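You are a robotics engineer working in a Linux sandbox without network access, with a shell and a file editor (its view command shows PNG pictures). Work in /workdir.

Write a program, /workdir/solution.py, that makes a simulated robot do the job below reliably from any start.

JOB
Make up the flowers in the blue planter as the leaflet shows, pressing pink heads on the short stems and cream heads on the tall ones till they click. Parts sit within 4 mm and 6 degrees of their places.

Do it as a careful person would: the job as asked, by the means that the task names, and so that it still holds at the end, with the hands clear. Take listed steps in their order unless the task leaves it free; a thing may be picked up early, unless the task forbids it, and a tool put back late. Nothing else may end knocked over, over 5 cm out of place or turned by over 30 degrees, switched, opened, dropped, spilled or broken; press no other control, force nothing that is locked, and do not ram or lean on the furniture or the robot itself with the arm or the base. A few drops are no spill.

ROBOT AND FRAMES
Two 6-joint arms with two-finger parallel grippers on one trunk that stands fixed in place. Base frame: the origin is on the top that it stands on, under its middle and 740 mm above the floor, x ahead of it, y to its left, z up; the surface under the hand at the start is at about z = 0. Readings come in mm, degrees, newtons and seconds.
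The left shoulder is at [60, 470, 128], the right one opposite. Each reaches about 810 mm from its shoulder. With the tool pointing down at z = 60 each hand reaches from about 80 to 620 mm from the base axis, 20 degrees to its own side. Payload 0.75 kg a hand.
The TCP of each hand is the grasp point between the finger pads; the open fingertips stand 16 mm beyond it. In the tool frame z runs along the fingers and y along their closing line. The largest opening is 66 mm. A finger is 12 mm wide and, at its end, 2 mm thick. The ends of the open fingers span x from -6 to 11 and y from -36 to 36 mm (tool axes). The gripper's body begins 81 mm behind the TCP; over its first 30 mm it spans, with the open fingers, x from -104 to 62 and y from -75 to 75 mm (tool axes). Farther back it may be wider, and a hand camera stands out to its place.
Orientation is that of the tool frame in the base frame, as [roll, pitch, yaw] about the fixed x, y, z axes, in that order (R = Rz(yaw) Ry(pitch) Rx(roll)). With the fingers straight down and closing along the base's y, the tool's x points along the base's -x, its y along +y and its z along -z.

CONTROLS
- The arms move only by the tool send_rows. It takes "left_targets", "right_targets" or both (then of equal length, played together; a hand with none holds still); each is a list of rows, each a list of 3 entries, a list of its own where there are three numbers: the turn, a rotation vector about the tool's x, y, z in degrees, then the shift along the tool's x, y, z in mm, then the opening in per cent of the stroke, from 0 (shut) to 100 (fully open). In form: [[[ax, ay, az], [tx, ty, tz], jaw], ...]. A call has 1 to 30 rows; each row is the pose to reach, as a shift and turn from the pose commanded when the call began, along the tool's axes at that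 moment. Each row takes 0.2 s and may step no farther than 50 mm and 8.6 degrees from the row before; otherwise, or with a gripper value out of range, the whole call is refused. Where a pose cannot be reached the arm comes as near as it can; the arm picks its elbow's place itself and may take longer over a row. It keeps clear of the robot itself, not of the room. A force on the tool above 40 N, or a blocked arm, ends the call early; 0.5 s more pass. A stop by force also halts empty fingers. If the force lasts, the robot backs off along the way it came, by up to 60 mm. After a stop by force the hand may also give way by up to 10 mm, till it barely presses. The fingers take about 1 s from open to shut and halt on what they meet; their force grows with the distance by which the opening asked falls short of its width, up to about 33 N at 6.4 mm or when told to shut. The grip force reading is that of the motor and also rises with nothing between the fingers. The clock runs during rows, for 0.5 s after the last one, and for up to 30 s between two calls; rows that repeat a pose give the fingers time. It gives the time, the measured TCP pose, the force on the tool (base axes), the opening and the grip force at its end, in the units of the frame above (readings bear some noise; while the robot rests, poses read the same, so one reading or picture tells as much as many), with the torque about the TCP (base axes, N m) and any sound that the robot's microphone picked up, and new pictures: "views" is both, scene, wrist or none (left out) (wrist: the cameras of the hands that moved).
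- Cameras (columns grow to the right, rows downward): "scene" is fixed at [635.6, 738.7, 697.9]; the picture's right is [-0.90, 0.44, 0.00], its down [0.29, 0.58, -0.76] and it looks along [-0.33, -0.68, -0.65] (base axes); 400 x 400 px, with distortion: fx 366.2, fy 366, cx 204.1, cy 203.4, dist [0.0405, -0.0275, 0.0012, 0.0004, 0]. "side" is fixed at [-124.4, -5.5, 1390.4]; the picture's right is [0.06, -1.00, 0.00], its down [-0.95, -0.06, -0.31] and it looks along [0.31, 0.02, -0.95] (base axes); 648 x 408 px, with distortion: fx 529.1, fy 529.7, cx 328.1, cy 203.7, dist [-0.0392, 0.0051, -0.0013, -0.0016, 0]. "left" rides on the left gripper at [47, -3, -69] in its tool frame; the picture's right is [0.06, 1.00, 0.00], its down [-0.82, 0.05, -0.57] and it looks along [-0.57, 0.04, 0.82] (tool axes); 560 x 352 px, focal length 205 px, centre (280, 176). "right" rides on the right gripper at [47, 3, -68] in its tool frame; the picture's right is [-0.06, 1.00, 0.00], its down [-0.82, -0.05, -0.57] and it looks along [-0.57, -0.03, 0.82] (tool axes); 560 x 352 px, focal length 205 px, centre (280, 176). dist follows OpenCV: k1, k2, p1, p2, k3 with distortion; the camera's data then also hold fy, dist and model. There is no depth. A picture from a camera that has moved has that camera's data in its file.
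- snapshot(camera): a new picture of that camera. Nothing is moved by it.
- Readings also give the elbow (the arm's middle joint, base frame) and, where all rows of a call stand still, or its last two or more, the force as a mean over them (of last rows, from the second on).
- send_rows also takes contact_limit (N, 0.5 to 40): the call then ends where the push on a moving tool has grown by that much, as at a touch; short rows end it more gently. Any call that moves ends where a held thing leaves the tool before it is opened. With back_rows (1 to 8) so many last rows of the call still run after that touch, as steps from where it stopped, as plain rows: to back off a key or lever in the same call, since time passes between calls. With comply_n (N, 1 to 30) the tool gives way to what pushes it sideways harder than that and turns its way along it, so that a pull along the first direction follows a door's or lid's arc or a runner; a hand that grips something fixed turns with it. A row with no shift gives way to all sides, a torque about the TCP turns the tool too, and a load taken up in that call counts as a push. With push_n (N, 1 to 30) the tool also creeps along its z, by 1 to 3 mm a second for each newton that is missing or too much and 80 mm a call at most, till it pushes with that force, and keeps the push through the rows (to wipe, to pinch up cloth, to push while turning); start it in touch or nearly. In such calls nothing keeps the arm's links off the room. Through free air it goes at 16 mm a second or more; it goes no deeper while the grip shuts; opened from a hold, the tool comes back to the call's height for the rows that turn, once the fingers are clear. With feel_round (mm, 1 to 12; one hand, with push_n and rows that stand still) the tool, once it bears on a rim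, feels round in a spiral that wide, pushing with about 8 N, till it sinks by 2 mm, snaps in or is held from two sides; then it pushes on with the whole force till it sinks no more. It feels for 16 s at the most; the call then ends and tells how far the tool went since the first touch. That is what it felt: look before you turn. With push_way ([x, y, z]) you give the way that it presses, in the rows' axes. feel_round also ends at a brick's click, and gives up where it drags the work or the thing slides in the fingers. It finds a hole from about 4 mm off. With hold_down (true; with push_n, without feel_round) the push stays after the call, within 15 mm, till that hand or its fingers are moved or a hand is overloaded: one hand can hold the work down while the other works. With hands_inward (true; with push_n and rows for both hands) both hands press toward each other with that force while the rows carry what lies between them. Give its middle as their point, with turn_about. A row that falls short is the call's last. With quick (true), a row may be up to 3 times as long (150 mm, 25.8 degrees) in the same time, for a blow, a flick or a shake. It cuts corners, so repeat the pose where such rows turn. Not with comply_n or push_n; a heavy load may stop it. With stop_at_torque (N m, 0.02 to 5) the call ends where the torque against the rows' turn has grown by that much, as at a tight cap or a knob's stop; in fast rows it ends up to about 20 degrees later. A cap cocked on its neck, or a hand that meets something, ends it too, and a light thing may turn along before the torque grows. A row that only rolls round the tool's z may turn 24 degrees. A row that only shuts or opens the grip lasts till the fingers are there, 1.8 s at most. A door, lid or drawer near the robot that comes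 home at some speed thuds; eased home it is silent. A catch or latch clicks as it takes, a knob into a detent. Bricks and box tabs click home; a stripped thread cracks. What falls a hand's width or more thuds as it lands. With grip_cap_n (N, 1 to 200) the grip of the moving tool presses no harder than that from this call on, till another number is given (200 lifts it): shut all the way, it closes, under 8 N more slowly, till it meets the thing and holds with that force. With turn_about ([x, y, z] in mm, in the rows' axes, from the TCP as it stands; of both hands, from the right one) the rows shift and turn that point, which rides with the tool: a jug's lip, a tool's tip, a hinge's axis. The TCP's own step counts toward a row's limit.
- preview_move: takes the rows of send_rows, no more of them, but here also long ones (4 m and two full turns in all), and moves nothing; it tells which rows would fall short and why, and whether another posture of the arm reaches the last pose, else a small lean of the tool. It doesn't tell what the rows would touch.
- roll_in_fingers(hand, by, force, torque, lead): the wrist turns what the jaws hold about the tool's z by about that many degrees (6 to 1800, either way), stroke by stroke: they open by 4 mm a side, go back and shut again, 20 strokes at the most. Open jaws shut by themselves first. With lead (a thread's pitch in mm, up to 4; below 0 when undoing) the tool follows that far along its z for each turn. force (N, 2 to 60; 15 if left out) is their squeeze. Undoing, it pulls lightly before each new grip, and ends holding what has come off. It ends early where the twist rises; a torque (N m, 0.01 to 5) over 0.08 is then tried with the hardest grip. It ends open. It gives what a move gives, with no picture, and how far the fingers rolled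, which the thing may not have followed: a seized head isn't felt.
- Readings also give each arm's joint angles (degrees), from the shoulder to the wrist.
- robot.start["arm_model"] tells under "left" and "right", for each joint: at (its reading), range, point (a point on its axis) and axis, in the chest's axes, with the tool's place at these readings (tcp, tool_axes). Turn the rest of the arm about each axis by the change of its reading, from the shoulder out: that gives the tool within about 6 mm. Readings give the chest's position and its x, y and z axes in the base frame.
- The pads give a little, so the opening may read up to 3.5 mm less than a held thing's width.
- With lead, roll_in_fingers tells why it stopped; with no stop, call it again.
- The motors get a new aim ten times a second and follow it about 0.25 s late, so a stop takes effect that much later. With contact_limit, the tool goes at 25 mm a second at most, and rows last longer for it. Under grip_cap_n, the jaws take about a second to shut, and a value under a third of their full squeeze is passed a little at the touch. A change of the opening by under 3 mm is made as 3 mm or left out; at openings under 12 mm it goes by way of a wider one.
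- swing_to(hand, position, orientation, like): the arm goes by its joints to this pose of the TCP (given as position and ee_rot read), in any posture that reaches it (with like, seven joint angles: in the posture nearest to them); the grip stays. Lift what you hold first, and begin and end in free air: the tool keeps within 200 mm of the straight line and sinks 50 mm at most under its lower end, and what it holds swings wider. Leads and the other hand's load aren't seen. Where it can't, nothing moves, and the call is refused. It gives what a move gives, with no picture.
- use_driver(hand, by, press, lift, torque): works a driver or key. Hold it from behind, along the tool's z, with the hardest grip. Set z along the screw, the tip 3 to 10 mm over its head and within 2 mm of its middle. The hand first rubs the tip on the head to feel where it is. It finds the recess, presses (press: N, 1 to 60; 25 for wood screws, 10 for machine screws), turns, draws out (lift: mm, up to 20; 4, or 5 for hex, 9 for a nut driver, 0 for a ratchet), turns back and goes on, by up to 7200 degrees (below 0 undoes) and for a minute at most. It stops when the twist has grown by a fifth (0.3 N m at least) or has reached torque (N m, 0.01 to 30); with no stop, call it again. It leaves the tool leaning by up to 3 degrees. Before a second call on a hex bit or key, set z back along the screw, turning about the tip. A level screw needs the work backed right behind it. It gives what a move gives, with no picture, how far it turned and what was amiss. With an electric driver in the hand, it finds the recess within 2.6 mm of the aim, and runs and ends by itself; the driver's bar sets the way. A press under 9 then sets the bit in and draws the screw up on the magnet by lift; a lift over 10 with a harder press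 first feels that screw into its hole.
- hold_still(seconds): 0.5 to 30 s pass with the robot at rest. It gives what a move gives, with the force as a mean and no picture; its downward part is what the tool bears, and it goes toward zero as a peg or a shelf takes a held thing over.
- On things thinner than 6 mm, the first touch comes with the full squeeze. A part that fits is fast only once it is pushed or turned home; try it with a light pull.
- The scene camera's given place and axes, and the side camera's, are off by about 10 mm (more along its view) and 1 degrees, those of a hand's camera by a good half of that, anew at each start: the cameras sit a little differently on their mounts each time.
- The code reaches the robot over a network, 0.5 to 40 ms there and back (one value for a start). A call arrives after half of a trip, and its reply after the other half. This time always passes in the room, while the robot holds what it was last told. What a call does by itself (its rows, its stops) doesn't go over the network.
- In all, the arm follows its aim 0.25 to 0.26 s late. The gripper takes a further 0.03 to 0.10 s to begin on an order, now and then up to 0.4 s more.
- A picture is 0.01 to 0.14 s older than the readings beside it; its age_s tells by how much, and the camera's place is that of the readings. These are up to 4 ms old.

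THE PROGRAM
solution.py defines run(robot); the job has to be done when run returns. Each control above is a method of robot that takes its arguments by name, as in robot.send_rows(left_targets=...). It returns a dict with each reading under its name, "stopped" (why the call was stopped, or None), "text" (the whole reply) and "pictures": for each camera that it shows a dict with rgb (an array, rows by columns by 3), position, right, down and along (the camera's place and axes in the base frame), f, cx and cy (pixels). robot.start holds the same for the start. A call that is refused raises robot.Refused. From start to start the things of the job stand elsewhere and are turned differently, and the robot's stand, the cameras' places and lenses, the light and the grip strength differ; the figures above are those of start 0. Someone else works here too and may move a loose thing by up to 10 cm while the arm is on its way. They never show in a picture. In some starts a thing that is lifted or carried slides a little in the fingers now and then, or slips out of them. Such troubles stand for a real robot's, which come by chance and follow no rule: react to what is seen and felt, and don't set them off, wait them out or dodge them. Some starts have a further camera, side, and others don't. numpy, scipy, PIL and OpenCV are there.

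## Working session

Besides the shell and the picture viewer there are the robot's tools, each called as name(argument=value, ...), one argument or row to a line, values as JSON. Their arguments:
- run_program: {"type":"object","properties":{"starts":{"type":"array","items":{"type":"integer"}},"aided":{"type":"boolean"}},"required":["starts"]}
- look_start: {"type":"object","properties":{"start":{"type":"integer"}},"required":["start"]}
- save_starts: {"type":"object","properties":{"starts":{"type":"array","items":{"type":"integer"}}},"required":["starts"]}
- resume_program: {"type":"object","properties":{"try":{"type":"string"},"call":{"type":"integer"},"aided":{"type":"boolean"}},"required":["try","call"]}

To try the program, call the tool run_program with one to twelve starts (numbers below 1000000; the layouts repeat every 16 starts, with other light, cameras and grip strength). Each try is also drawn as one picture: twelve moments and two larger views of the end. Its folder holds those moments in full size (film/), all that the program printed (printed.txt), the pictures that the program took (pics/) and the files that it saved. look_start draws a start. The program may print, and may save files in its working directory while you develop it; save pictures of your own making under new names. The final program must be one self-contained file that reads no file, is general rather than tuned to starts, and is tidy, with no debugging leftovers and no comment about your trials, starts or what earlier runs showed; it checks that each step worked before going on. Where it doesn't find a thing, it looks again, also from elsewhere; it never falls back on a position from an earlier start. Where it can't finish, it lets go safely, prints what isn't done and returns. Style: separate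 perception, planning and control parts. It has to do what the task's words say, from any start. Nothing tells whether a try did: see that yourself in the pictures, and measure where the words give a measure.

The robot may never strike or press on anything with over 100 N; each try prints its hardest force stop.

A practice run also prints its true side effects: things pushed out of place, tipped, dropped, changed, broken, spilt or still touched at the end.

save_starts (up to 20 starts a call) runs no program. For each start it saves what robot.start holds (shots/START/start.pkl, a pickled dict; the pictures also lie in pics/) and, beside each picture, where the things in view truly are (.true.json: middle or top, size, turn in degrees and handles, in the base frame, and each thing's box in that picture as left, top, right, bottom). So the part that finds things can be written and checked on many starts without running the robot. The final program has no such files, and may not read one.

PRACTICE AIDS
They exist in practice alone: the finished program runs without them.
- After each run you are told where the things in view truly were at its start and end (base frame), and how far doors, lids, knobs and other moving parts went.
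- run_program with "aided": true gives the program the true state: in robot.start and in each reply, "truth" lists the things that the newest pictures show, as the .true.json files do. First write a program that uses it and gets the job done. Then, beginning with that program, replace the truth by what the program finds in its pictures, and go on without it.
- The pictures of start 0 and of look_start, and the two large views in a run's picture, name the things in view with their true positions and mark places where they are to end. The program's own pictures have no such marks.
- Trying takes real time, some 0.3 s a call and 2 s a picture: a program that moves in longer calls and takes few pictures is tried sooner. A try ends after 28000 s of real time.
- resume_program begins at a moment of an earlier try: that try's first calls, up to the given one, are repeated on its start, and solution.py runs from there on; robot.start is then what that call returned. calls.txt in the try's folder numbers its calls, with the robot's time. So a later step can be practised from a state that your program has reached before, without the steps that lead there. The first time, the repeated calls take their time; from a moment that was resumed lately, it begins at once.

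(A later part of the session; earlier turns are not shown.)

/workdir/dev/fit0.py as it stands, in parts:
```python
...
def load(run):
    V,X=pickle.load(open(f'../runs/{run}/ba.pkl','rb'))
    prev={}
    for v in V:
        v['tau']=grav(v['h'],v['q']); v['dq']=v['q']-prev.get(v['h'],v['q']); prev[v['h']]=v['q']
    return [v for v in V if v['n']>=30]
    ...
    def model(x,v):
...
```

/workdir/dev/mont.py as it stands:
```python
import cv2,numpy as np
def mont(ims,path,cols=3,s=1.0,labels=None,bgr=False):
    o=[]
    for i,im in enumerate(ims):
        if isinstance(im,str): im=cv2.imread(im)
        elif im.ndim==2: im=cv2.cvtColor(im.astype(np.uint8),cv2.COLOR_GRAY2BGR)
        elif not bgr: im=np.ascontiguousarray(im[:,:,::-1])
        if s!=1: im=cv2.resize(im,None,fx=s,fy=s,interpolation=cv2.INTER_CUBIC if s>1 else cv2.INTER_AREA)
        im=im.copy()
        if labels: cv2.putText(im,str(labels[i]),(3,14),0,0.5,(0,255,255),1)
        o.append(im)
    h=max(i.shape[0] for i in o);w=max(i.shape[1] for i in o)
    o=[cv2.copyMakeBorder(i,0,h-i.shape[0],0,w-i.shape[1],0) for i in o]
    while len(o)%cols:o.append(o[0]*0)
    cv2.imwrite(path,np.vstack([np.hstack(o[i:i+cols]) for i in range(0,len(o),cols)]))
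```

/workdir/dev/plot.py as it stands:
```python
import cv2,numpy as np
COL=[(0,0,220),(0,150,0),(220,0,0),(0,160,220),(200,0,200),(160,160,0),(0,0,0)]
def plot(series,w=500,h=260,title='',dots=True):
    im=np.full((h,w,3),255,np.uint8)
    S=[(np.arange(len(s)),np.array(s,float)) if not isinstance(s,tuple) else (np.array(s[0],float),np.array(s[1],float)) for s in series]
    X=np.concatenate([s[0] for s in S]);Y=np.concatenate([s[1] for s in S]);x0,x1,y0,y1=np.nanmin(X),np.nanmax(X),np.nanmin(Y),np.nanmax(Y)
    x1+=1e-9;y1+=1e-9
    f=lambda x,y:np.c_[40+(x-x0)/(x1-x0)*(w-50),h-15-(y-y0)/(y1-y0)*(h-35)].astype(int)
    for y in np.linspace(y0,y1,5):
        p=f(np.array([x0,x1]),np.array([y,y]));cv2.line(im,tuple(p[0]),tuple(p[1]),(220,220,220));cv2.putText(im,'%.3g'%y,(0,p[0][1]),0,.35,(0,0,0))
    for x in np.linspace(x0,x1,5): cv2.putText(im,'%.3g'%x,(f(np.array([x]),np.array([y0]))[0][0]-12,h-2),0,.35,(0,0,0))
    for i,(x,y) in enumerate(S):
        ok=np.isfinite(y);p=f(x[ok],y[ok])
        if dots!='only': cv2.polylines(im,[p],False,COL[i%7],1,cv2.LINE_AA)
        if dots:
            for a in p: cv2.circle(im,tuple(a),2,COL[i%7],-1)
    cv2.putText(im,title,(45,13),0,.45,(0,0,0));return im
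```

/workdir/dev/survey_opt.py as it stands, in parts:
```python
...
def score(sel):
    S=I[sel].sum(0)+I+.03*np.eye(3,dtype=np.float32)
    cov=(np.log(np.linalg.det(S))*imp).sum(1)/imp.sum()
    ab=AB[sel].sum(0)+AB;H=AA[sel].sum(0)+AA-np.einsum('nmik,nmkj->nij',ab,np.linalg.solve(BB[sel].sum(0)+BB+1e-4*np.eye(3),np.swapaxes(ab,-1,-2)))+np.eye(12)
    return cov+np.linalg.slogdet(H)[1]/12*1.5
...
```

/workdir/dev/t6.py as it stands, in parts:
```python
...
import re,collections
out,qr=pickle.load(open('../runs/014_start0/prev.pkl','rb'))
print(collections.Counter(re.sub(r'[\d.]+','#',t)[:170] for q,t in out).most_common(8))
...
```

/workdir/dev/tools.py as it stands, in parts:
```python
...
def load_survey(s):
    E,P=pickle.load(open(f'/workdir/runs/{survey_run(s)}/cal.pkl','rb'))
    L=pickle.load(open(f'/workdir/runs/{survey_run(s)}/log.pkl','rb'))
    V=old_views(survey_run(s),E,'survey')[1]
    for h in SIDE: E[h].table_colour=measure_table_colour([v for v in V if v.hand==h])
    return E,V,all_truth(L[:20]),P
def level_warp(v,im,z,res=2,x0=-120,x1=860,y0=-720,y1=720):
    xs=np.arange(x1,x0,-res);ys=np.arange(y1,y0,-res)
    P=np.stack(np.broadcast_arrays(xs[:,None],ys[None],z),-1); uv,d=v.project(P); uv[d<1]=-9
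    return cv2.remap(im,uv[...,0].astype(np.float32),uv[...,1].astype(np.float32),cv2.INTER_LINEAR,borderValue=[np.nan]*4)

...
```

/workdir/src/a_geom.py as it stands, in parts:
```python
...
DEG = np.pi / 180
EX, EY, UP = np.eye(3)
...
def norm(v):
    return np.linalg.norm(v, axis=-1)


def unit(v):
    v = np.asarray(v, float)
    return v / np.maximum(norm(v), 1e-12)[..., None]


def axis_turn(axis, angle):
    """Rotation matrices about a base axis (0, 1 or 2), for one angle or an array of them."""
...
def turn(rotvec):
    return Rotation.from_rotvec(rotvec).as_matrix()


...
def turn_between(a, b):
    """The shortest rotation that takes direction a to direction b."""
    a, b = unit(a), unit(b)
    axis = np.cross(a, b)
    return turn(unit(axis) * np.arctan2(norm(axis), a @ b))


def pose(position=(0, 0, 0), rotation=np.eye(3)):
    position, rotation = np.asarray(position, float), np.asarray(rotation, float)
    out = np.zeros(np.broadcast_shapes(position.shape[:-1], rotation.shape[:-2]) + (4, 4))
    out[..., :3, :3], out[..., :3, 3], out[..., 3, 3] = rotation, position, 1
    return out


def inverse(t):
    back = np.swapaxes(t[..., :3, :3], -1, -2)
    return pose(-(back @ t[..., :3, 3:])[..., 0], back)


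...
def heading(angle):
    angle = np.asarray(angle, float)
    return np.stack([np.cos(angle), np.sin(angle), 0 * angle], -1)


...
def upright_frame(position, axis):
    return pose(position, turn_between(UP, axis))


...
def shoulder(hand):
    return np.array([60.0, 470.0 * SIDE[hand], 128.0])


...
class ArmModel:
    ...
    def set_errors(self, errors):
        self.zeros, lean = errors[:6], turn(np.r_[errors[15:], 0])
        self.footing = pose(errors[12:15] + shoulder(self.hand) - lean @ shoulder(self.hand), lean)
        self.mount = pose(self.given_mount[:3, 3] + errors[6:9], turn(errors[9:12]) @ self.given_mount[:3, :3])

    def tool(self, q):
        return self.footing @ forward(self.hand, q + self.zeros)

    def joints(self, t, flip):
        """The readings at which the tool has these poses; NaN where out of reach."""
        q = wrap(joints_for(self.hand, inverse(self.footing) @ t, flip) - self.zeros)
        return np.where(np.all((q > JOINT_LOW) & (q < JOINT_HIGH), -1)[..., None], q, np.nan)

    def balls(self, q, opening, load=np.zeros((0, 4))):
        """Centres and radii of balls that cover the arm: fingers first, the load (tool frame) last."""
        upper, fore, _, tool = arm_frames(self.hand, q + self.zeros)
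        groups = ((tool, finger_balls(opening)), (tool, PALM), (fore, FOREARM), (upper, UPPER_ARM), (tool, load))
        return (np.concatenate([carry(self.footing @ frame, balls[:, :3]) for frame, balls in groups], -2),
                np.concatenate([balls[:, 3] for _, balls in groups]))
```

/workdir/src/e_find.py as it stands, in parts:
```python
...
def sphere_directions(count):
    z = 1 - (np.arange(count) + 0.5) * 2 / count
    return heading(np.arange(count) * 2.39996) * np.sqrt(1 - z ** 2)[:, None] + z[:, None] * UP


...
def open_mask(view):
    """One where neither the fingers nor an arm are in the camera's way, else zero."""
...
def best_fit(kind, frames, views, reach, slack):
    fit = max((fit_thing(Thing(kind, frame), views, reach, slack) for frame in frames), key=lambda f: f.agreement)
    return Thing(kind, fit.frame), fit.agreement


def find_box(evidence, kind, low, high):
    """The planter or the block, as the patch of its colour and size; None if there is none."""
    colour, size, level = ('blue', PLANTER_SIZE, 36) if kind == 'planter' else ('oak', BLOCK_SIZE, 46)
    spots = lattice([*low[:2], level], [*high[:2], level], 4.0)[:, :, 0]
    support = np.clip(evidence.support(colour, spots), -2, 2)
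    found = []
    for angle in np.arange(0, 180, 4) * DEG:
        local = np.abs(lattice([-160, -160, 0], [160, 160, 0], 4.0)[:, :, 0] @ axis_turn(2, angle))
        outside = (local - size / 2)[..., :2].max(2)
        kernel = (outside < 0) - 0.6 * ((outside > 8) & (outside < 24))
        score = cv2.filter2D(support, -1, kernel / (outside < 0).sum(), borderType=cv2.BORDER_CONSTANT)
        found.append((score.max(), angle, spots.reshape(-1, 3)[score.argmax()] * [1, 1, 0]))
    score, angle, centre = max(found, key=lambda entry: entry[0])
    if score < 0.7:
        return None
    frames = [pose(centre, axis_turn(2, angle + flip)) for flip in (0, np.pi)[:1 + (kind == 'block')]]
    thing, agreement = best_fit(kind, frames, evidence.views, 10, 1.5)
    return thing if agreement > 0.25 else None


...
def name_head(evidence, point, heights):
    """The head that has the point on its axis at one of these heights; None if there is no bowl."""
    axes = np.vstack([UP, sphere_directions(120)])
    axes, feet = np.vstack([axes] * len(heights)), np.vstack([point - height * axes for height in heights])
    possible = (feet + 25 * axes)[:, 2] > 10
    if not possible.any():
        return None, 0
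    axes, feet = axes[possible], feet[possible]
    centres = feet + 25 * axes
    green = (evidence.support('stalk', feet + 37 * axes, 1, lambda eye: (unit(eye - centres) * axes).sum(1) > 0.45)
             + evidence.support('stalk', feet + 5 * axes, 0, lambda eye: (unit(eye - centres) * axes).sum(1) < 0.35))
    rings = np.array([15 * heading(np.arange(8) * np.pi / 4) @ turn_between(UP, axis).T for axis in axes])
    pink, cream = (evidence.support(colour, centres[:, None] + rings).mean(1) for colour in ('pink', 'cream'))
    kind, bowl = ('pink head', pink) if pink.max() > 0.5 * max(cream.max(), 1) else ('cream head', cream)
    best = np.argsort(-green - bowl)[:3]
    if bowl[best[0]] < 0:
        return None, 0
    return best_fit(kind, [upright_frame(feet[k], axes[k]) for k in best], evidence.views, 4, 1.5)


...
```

```bash
cd /workdir; cat > dev/t24.py <<'EOF'
from tools import *
import warnings; warnings.simplefilter('ignore')
ims=[]
for s in map(int,sys.argv[1:]):
    E,V,T,P=load_survey(s); st=[]; res=2.5
    for v in V:
        im=(v.rgb/v.model.table_colour*150).astype(np.float32); im[open_mask(v)<1]=np.nan
        st.append(level_warp(v,im,30,res,-120,860,-600,900).astype(np.float16))
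    st=np.array(st); m=np.clip(np.nan_to_num(np.nanmedian(st.astype(np.float32),0)),0,255).astype(np.uint8)
    for a in pickle.load(open(f'/tmp/things{s}.pkl','rb')):
        c=a.corners; cv2.polylines(m,[cv2.convexHull(np.c_[(900-c[:,1])/res,(860-c[:,0])/res].astype(np.int32))],True,(255,255,0),1)
    ims.append(m)
ims[-1]=cv2.applyColorMap((np.isfinite(st[...,0]).sum(0)*16).clip(0,255).astype(np.uint8),cv2.COLORMAP_TURBO)[...,::-1]
mont(ims,'/workdir/v/a.png',2,1.0,sys.argv[1:])
EOF
cd dev; OMP_NUM_THREADS=1 python t24.py 4 6 9 9
```

```text
(no output)
```

View /workdir/v/a.png

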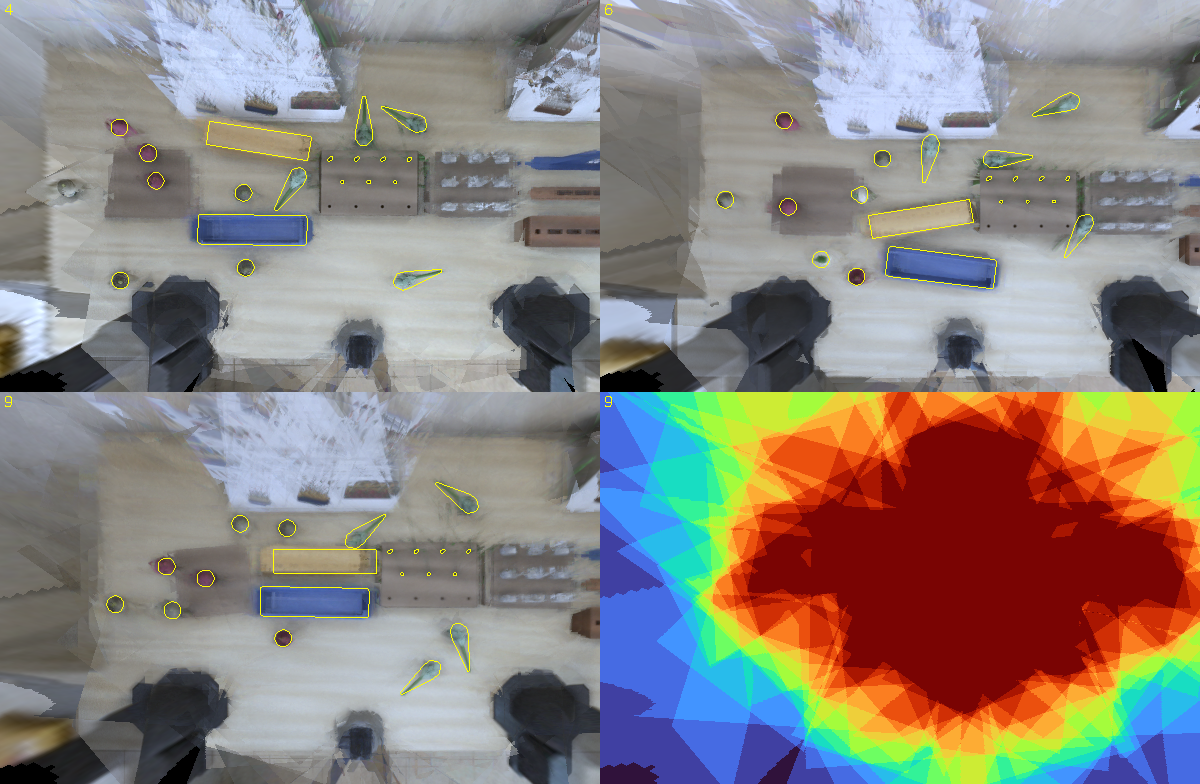

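```bash
cd /workdir
python - <<'EOF'
s=open('src/e_find.py').read()
s=s.replace('''    frames = [pose(centre, axis_turn(2, angle + flip)) for flip in (0, np.pi)[:1 + (kind == 'block')]]
''','''    frames = [pose(centre + shift * heading(angle), axis_turn(2, angle + flip))
              for shift in (0, -14, 14, -28, 28) for flip in (0, np.pi)[:1 + (kind == 'block')]]
''')
s=s.replace('''    axes = np.vstack([UP, sphere_directions(120)])''','''    axes = np.vstack([UP, -UP, sphere_directions(150)])''')
s=s.replace('''    best = np.argsort(-green - bowl)[:3]
    if bowl[best[0]] < 0:
        return None, 0
    return best_fit(kind, [upright_frame(feet[k], axes[k]) for k in best], evidence.views, 4, 1.5)
''','''    score, frames = np.where(bowl > 0, green + bowl, -np.inf), []
    while len(frames) < 4 and score.max() > 0:
        best = score.argmax()
        frames.append(upright_frame(feet[best], axes[best]))
        score[(axes @ axes[best] > 0.9) & (norm(feet - feet[best]) < 20)] = -np.inf
    return best_fit(kind, frames, evidence.views, 4, 1.5) if frames else (None, 0)
''')
open('src/e_find.py','w').write(s)
s=open('src/a_geom.py').read()
s=s.replace('''    a, b = unit(a), unit(b)
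    axis = np.cross(a, b)
    return turn(unit(axis) * np.arctan2(norm(axis), a @ b))''','''    a, b = unit(a), unit(b)
    axis = np.cross(a, b)
    angle = np.arctan2(norm(axis), a @ b)
    return turn(angle * unit(axis if norm(axis) > 1e-9 else np.cross(a, np.eye(3)[np.abs(a).argmin()])))''')
open('src/a_geom.py','w').write(s)
EOF
cat > dev/t25.py <<'EOF'
from tools import *
E,V,T,P=load_survey(0); m=E['left']; m.set_errors(0*m.SPREAD)
S=np.array([[-112,-34,111,40,92,-70],[-96,-29,100,22,94,-93],[-57,-24,105,-39,70,-106],[-23,9,74,-44,82,-123],[-22,25,51,-50,99,-78],[46,-24,108,-47,92,-111],[15,-26,109,-45,100,-69],[35,-40,113,-35,89,15],[14,-25,97,3,101,124],[4,7,60,2,97,81],[-32,14,58,-24,87,78],[-69,3,71,41,101,97],[-68,-16,92,25,77,121],[-33,-39,112,15,78,120],
 [20,0,75,10,85,20],[42,-8,85,0,85,60],[62,-25,100,0,88,20],[2,22,48,20,95,40]])*DEG
for q in S:
    t=m.tool(q); c=t@m.mount; b,r=m.balls(q,66); d=c[:3,2]
    print((q/DEG).round().astype(int),'tcp',t[:3,3].round(),'eye',c[:3,3].round(),'sees',(c[:3,3]-d*c[2,3]/d[2]).round()[:2],'up',(-c[:3,1]).round(1),'low',(b[:77,2]-r[:77]).min().round())
EOF
cd dev; python t25.py
```

```text
[-112  -34  111   40   92  -70] tcp [103. 235. 327.] eye [ 37. 279. 347.] sees [1209. -497.] up [-0.2  0.1 -1. ] low 309.0
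[-96 -29 100  22  94 -93] tcp [109. 226. 338.] eye [ 42. 238. 383.] sees [616. 136.] up [-0.6 -0.3 -0.8] low 312.0
[ -57  -24  105  -39   70 -106] tcp [135. 138. 340.] eye [131. 160. 419.] sees [153.  43.] up [-0.5 -0.8  0.2] low 320.0
[ -23    9   74  -44   82 -123] tcp [419. 168. 313.] eye [436. 185. 393.] sees [353. 103.] up [ 0.2 -1.   0.2] low 295.0
[-22  25  51 -50  99 -78] tcp [442. 153. 316.] eye [435. 179. 394.] sees [468.  47.] up [-0.6 -0.8  0.2] low 295.0
[  46  -24  108  -47   92 -111] tcp [331. 540. 322.] eye [326. 564. 401.] sees [348. 445.] up [ 0.9 -0.4  0.2] low 303.0
[ 15 -26 109 -45 100 -69] tcp [292. 388. 318.] eye [276. 402. 398.] sees [356. 336.] up [-0.1 -1.   0.1] low 297.0
[ 35 -40 113 -35  89  15] tcp [282. 486. 328.] eye [207. 489. 362.] sees [1031.  453.] up [-0.4 -0.5 -0.8] low 297.0
[ 14 -25  97   3 101 124] tcp [288. 537. 320.] eye [293. 577. 392.] sees [263. 359.] up [ 0.3  0.8 -0.5] low 302.0
[ 4  7 60  2 97 81] tcp [486. 507. 344.] eye [454. 548. 407.] sees [660. 281.] up [-0.1  0.8 -0.6] low 319.0
[-32  14  58 -24  87  78] tcp [426. 145. 327.] eye [438. 219. 363.] sees [ 312. -535.] up [ 0.3  0.4 -0.9] low 301.0
[-69   3  71  41 101  97] tcp [312. 172. 354.] eye [302. 176. 436.] sees [353. 155.] up [0.9 0.4 0.1] low 339.0
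[-68 -16  92  25  77 121] tcp [268. 174. 345.] eye [270. 190. 426.] sees [258. 106.] up [ 1.  -0.2  0. ] low 326.0
[-33 -39 112  15  78 120] tcp [289. 382. 318.] eye [287. 410. 396.] sees [295. 266.] up [ 0.9  0.4 -0.1] low 294.0
[20  0 75 10 85 20] tcp [440. 645. 321.] eye [378. 625. 370.] sees [851. 779.] up [-0.6  0.1 -0.8] low 295.0
[42 -8 85  0 85 60] tcp [336. 719. 311.] eye [276. 717. 367.] sees [671. 726.] up [-0.6  0.3 -0.7] low 286.0
[ 62 -25 100   0  88  20] tcp [190. 714. 312.] eye [148. 664. 363.] sees [ 442. 1015.] up [-0.5 -0.4 -0.8] low 292.0
[ 2 22 48 20 95 40] tcp [555. 555. 304.] eye [499. 556. 365.] sees [838. 553.] up [-0.6  0.6 -0.5] low 276.0
```

```bash
cd /workdir; cat >> dev/t25.py <<'EOF'
print()
for eye,tg in (((440,600,390),(520,640,0)),((300,720,390),(360,720,0)),((150,700,390),(200,690,0))):
  for roll in range(-180,180,45):
    d=unit(np.array(tg,float)-eye); x=heading(roll*DEG); x=unit(x-d*(x@d)); C=pose(eye,np.array([x,np.cross(d,x),d]).T)
    q=m.joints(C@inverse(m.mount),False)
    if np.isfinite(q).all(): print(eye,roll,(q/DEG).round().astype(int),m.tool(q)[:3,3].round())
EOF
cd dev; python t25.py | tail -n +19
```

```text
(440, 600, 390) -180 [ 33  17  57 -32 111 -60] [457. 608. 309.]
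(440, 600, 390) -135 [ 36  -2  86 -37  79 -91] [457. 608. 309.]
(440, 600, 390) -90 [  26  -15  103  -19   49 -143] [457. 608. 310.]
(440, 600, 390) -45 [  9 -14 101  29  53 137] [457. 609. 310.]
(440, 600, 390) 0 [ 1  1 83 41 84 92] [456. 609. 309.]
(440, 600, 390) 45 [  5  20  53  34 116  62] [456. 609. 309.]
(300, 720, 390) -135 [ 66   1  84 -42 103 -71] [313. 720. 308.]
(300, 720, 390) -90 [  65  -16  102  -40   76 -107] [313. 720. 308.]
(300, 720, 390) 0 [ 31 -17 100  27  73 119] [312. 720. 308.]
(300, 720, 390) 45 [ 29  -1  80  30 102  81] [312. 720. 308.]
(150, 700, 390) -135 [ 90  -9  94 -35 119 -51] [161. 698. 308.]
(150, 700, 390) -90 [ 98 -23 108 -43 101 -85] [161. 698. 308.]
(150, 700, 390) -45 [  90  -39  117  -32   78 -133] [161. 698. 308.]
(150, 700, 390) 0 [ 56 -40 115  14  73 147] [160. 698. 308.]
(150, 700, 390) 45 [ 43 -25 104  29  97  95] [160. 698. 308.]
(150, 700, 390) 90 [ 50 -10  90  23 117  62] [160. 698. 308.]
```

```bash
cd /workdir; grep -l preview runs/*/solution.py; for d in $(grep -l preview runs/*/solution.py); do ls $(dirname $d) | tr '\n' ' '; echo; done; cat runs/014_start0/solution.py | head -50; cat dev/t3.py dev/t4.py | head -40
```

```text
runs/003_start0/solution.py
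runs/010_start0/solution.py
runs/014_start0/solution.py
calls.txt film film.png pics printed.txt solution.py 
calls.txt film film.png log.pkl out.txt pics printed.txt solution.py 
calls.txt film film.png log.pkl out.txt pics prev.pkl printed.txt solution.py 
import sys; sys.path.insert(0,'/workdir/dev')
from xp import *
def run(robot):
    x=X(robot)
    try: go(x)
    finally: x.save()
def go(x):
    rng=np.random.default_rng(0); out=[]
    x.go('right',pose([330,-430,300],tool_axes(0,10*DEG))); x.swing('right')
    h='left'
    x.go(h,pose([330,300,230],tool_axes(-30*DEG,10*DEG))); x.swing(h)
    while len(out)<520:
        k=len(out)
        if k<300: p=shoulder(h)*[1,1,0]+heading(rng.uniform(-100,30)*DEG)*rng.uniform(120,380)+UP*rng.uniform(20,200)
        elif k<430: p=np.array([rng.uniform(20,200),rng.uniform(-120,140),rng.uniform(20,300)])
        else: p=np.array([rng.uniform(250,420),rng.uniform(-330,-150),rng.uniform(200,400)])
        T=pose(p,tool_axes(bearing(p-shoulder(h))+rng.uniform(-90,90)*DEG,rng.uniform(0,80)*DEG,rng.choice([0,0,rng.uniform(-150,150)])*DEG))
        q=joints_for(h,T)
        if not np.isfinite(q).all() or abs(q[3])>150*DEG or abs(q[5])>150*DEG: continue
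        q0=x.q(h); P=forward(h,q0+(q-q0)*np.linspace(.2,1,5)[:,None]); D=inverse(x.cmd[h])@P
        r=x.r.preview_move(left_targets=[[(turn_vector(d[:3,:3])/DEG).tolist(),d[:3,3].tolist(),100] for d in D])
        out.append((q,r['text']))
    pickle.dump((out,x.q('right')),open('prev.pkl','wb'))
from tools import *
for run in ('004_start0','004_start16'):
    E,P=pickle.load(open(f'/workdir/runs/{run}/cal.pkl','rb'))
    for h in SIDE:
        v=E[h].values if hasattr(E[h],'values') else E[h]
        print(h,np.degrees(v[:6]),v[6:9],np.degrees(v[9:12]),v[12:])
    s=(abs(P[:,2])<9)&(P[:,0]>0)&(P[:,0]<750)&(abs(P[:,1])<700)
    Q=P[s]
    w=np.ones(len(Q))
    for i in range(20):
        A=np.c_[np.ones(len(Q)),Q[:,0]-300,Q[:,1]]
        c=np.linalg.lstsq(A*w[:,None],Q[:,2]*w,rcond=None)[0]; r=Q[:,2]-A@c; w=1/(1+(r/1.0)**2)
    print(len(P),len(Q),c[0],np.degrees(c[1:]),np.median(abs(r)))
    print(np.histogram(P[:,2],np.arange(-6,62,2))[0])
from tools import *
from plot import plot
L=pickle.load(open('../runs/010_start0/log.pkl','rb'));h='right';ims=[]
for k in range(2):
  for j in range(6):
    S=[l for l in L if l['tag']==f'id{k}_{j}']
    fl=S[0][h+'_joint angles'][5]<0
    c=np.array([joints_for(h,l['cmd'][h],fl) for l in S])/DEG
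    m=np.array([joints_from_reading(h,l[h+'_joint angles']) for l in S])/DEG
    p=np.array([joints_for(h,read_pose(l,h),fl) for l in S])/DEG
    ims.append(plot([c[:,j]-c[0,j],m[:,j]-c[0,j],p[:,j]-c[0,j]],title=f'pose{k} J{j+1}'))
    print(k,j,c[0],'other std',m.std(0),'p-m',(p-m).mean(0))
mont(ims,'../v/a.png',3,bgr=True)
```

```bash
cd /workdir/dev; cat > t26.py <<'EOF'
from tools import *
from collections import Counter
out,qr=pickle.load(open('../runs/014_start0/prev.pkl','rb'))
import re
print(Counter(re.sub(r'[-\d.]+','#',t)[:150] for q,t in out).most_common(7))
m=load_survey(0)[0]['left']; m.set_errors(0*m.SPREAD)
rows=[]
for k,(q,t) in enumerate(out[:430]):
    if not((q>JOINT_LOW)&(q<JOINT_HIGH)).all(): continue
    c,r=m.balls(q,66); h=slice(0,77); c,r=c[h],r[h]
    low=(c[:,2]-r).min()
    if low<0: continue
    d=norm(c[:,:2]-shoulder('left')[:2]); p=norm(c[:,:2])
    bad='row 5' in t or 'rows' in t and '5' in t
    rows.append((k,'body' in t or 'itself' in t,d.min(),(d-r).min(),(p-r).min(),c[(p-r).argmin(),2],c[(d-r).argmin(),2]))
R=np.array(rows,float)
a=R[R[:,0]<300]; a=a[np.argsort(a[:,3])]; print(a[a[:,3]<125][:,[1,2,3,6]].round().astype(int).tolist())
a=R[R[:,0]>=300]; a=a[np.argsort(a[:,4])]; print(a[(a[:,4]<110)&(a[:,4]>15)][:,[1,4,5]].round().astype(int).tolist())
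EOF
python t26.py
```

```text
[('every row is in reach', 445), ("left hand would fall short: row # (row #: the arm would meet the robot's body; short by # mm and # degrees; no clear posture reaches the last pose fro", 48), ('left hand would fall short: row # (row #: joint # at its end (# is at the shoulder); short by # mm and # degrees; another posture of the arm reaches t', 12), ("left hand would fall short: row #, # (row #: the arm would meet the robot's body; short by # mm and # degrees; no clear posture reaches the last pose ", 6), ('left hand would fall short: row #, # (row #: joint # at its end (# is at the shoulder); short by # mm and # degrees; another posture of the arm reache', 4), ('left hand would fall short: row #, # (row #: joint # at its end (# is at the shoulder); short by # mm and # degrees; no clear posture reaches the last', 2), ('left hand would fall short: row # (row #: joint # at its end (# is at the shoulder); short by # mm and # degrees; no clear posture reaches the last po', 1)]
[[0, 29, -5, 180], [1, 15, -4, 138], [1, 33, -1, 155], [1, 24, 5, 174], [1, 47, 13, 162], [1, 38, 19, 186], [0, 41, 22, 202], [0, 41, 22, 220], [1, 39, 24, 125], [1, 47, 27, 196], [1, 53, 29, 237], [0, 53, 34, 280], [0, 54, 35, 268], [1, 59, 44, 165], [0, 64, 45, 192], [1, 64, 45, 163], [1, 65, 46, 113], [0, 66, 47, 253], [0, 67, 48, 235], [1, 67, 48, 126], [0, 68, 53, 224], [0, 72, 53, 269], [1, 73, 54, 103], [1, 69, 54, 107], [0, 73, 54, 216], [1, 69, 54, 175], [0, 73, 54, 213], [0, 76, 57, 145], [0, 77, 58, 218], [1, 78, 59, 166], [0, 74, 59, 276], [0, 79, 60, 241], [0, 80, 61, 204], [1, 78, 63, 169], [0, 79, 64, 144], [0, 83, 64, 209], [1, 80, 65, 118], [1, 83, 65, 142], [0, 84, 65, 196], [0, 94, 66, 122], [1, 82, 67, 167], [0, 84, 68, 238], [1, 88, 69, 131], [0, 86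, 71, 108], [1, 87, 72, 92], [0, 91, 72, 256], [0, 92, 73, 267], [0, 92, 73, 232], [0, 95, 76, 185], [1, 96, 77, 106], [0, 97, 78, 212], [0, 94, 79, 157], [1, 96, 81, 110], [0, 97, 82, 194], [0, 101, 82, 201], [0, 105, 86, 272], [0, 120, 86, 136], [0, 111, 87, 212], [0, 106, 87, 246], [0, 103, 88, 266], [0, 108, 89, 240], [0, 113, 89, 230], [1, 106, 89, 158], [0, 124, 90, 177], [1, 110, 91, 96], [0, 110, 91, 217], [0, 112, 93, 217], [0, 108, 93, 184], [0, 128, 94, 127], [1, 111, 95, 113], [0, 111, 95, 247], [1, 114, 95, 122], [0, 120, 96, 248], [0, 111, 96, 192], [0, 115, 96, 105], [0, 115, 96, 173], [0, 132, 98, 63], [0, 114, 99, 204], [0, 134, 100, 251], [0, 120, 101, 222], [0, 117, 102, 238], [0, 137, 103, 232], [0, 122, 103, 128], [0, 118, 103, 84], [0, 123, 104, 230], [0, 123, 104, 242], [0, 125, 106, 267], [0, 126, 107, 239], [0, 131, 107, 227], [0, 127, 108, 99], [0, 127, 108, 188], [0, 128, 109, 222], [0, 125, 110, 214], [0, 130, 111, 226], [0, 127, 111, 182], [0, 131, 112, 154], [0, 146, 112, 221], [0, 132, 113, 101], [0, 134, 115, 166], [0, 131, 116, 131], [0, 135, 116, 181], [0, 136, 117, 174], [0, 141, 122, 152], [0, 137, 122, 252], [0, 142, 123, 110], [0, 142, 123, 135], [0, 144, 125, 191]]
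[[0, 16, 157], [0, 16, 218], [0, 17, 114], [0, 19, 274], [0, 23, 139], [0, 24, 274], [0, 26, 369], [0, 26, 206], [1, 28, 104], [0, 28, 265], [0, 29, 86], [0, 32, 237], [0, 32, 188], [0, 33, 122], [0, 37, 78], [0, 38, 127], [0, 38, 210], [0, 39, 96], [0, 40, 302], [0, 41, 252], [1, 41, 127], [0, 42, 448], [0, 43, 253], [0, 45, 326], [0, 46, 273], [0, 50, 173], [0, 50, 133], [0, 50, 275], [0, 53, 282], [0, 55, 318], [0, 55, 293], [0, 55, 330], [0, 56, 305], [0, 59, 271], [0, 60, 312], [0, 61, 165], [0, 61, 255], [0, 64, 234], [0, 64, 310], [0, 66, 360], [0, 68, 282], [0, 70, 272], [0, 70, 333], [0, 71, 239], [0, 71, 220], [0, 72, 149], [0, 73, 144], [0, 76, 295], [0, 76, 285], [0, 77, 316], [0, 78, 307], [0, 80, 278], [0, 81, 202], [0, 82, 217], [0, 83, 211], [0, 83, 264], [0, 84, 400], [0, 84, 141], [0, 87, 335], [0, 90, 273], [0, 91, 326], [0, 92, 401], [0, 94, 236], [0, 97, 206], [0, 98, 147], [0, 98, 367], [0, 98, 69], [0, 98, 342], [0, 100, 256], [0, 102, 250], [0, 103, 345], [0, 105, 349], [0, 106, 139], [0, 107, 317], [0, 107, 368], [0, 108, 305], [0, 109, 162], [0, 109, 185], [0, 109, 118]]
```

```bash
cd /workdir && ls && wc -l src/*.py dev/*.py | tail -60
```

```text
dev
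pics
runs
shots
solution.py
src
start0
up.py
v
   228 src/a_geom.py
    82 src/b_parts.py
   175 src/c_calib.py
   164 src/d_fit.py
   220 src/e_find.py
   140 src/h_arm.py
    75 dev/ba0.py
    41 dev/basic.py
    57 dev/fit0.py
    38 dev/fit1.py
    32 dev/headx.py
    40 dev/kin.py
    15 dev/mont.py
    10 dev/pics.py
    17 dev/plot.py
    64 dev/survey_opt.py
    15 dev/t1.py
    38 dev/t10.py
    15 dev/t11.py
     9 dev/t12.py
    12 dev/t13.py
    10 dev/t14.py
    24 dev/t15.py
    20 dev/t16.py
    21 dev/t17.py
    15 dev/t18.py
    53 dev/t19.py
    47 dev/t2.py
    24 dev/t20.py
    26 dev/t21.py
    10 dev/t22.py
    23 dev/t23.py
    14 dev/t24.py
    13 dev/t25.py
    18 dev/t26.py
    14 dev/t3.py
    13 dev/t4.py
     4 dev/t5.py
    38 dev/t6.py
    20 dev/t7.py
    13 dev/t8.py
    17 dev/t9.py
    69 dev/tools.py
   114 dev/xp.py
    35 dev/xq.py
  2142 total
```

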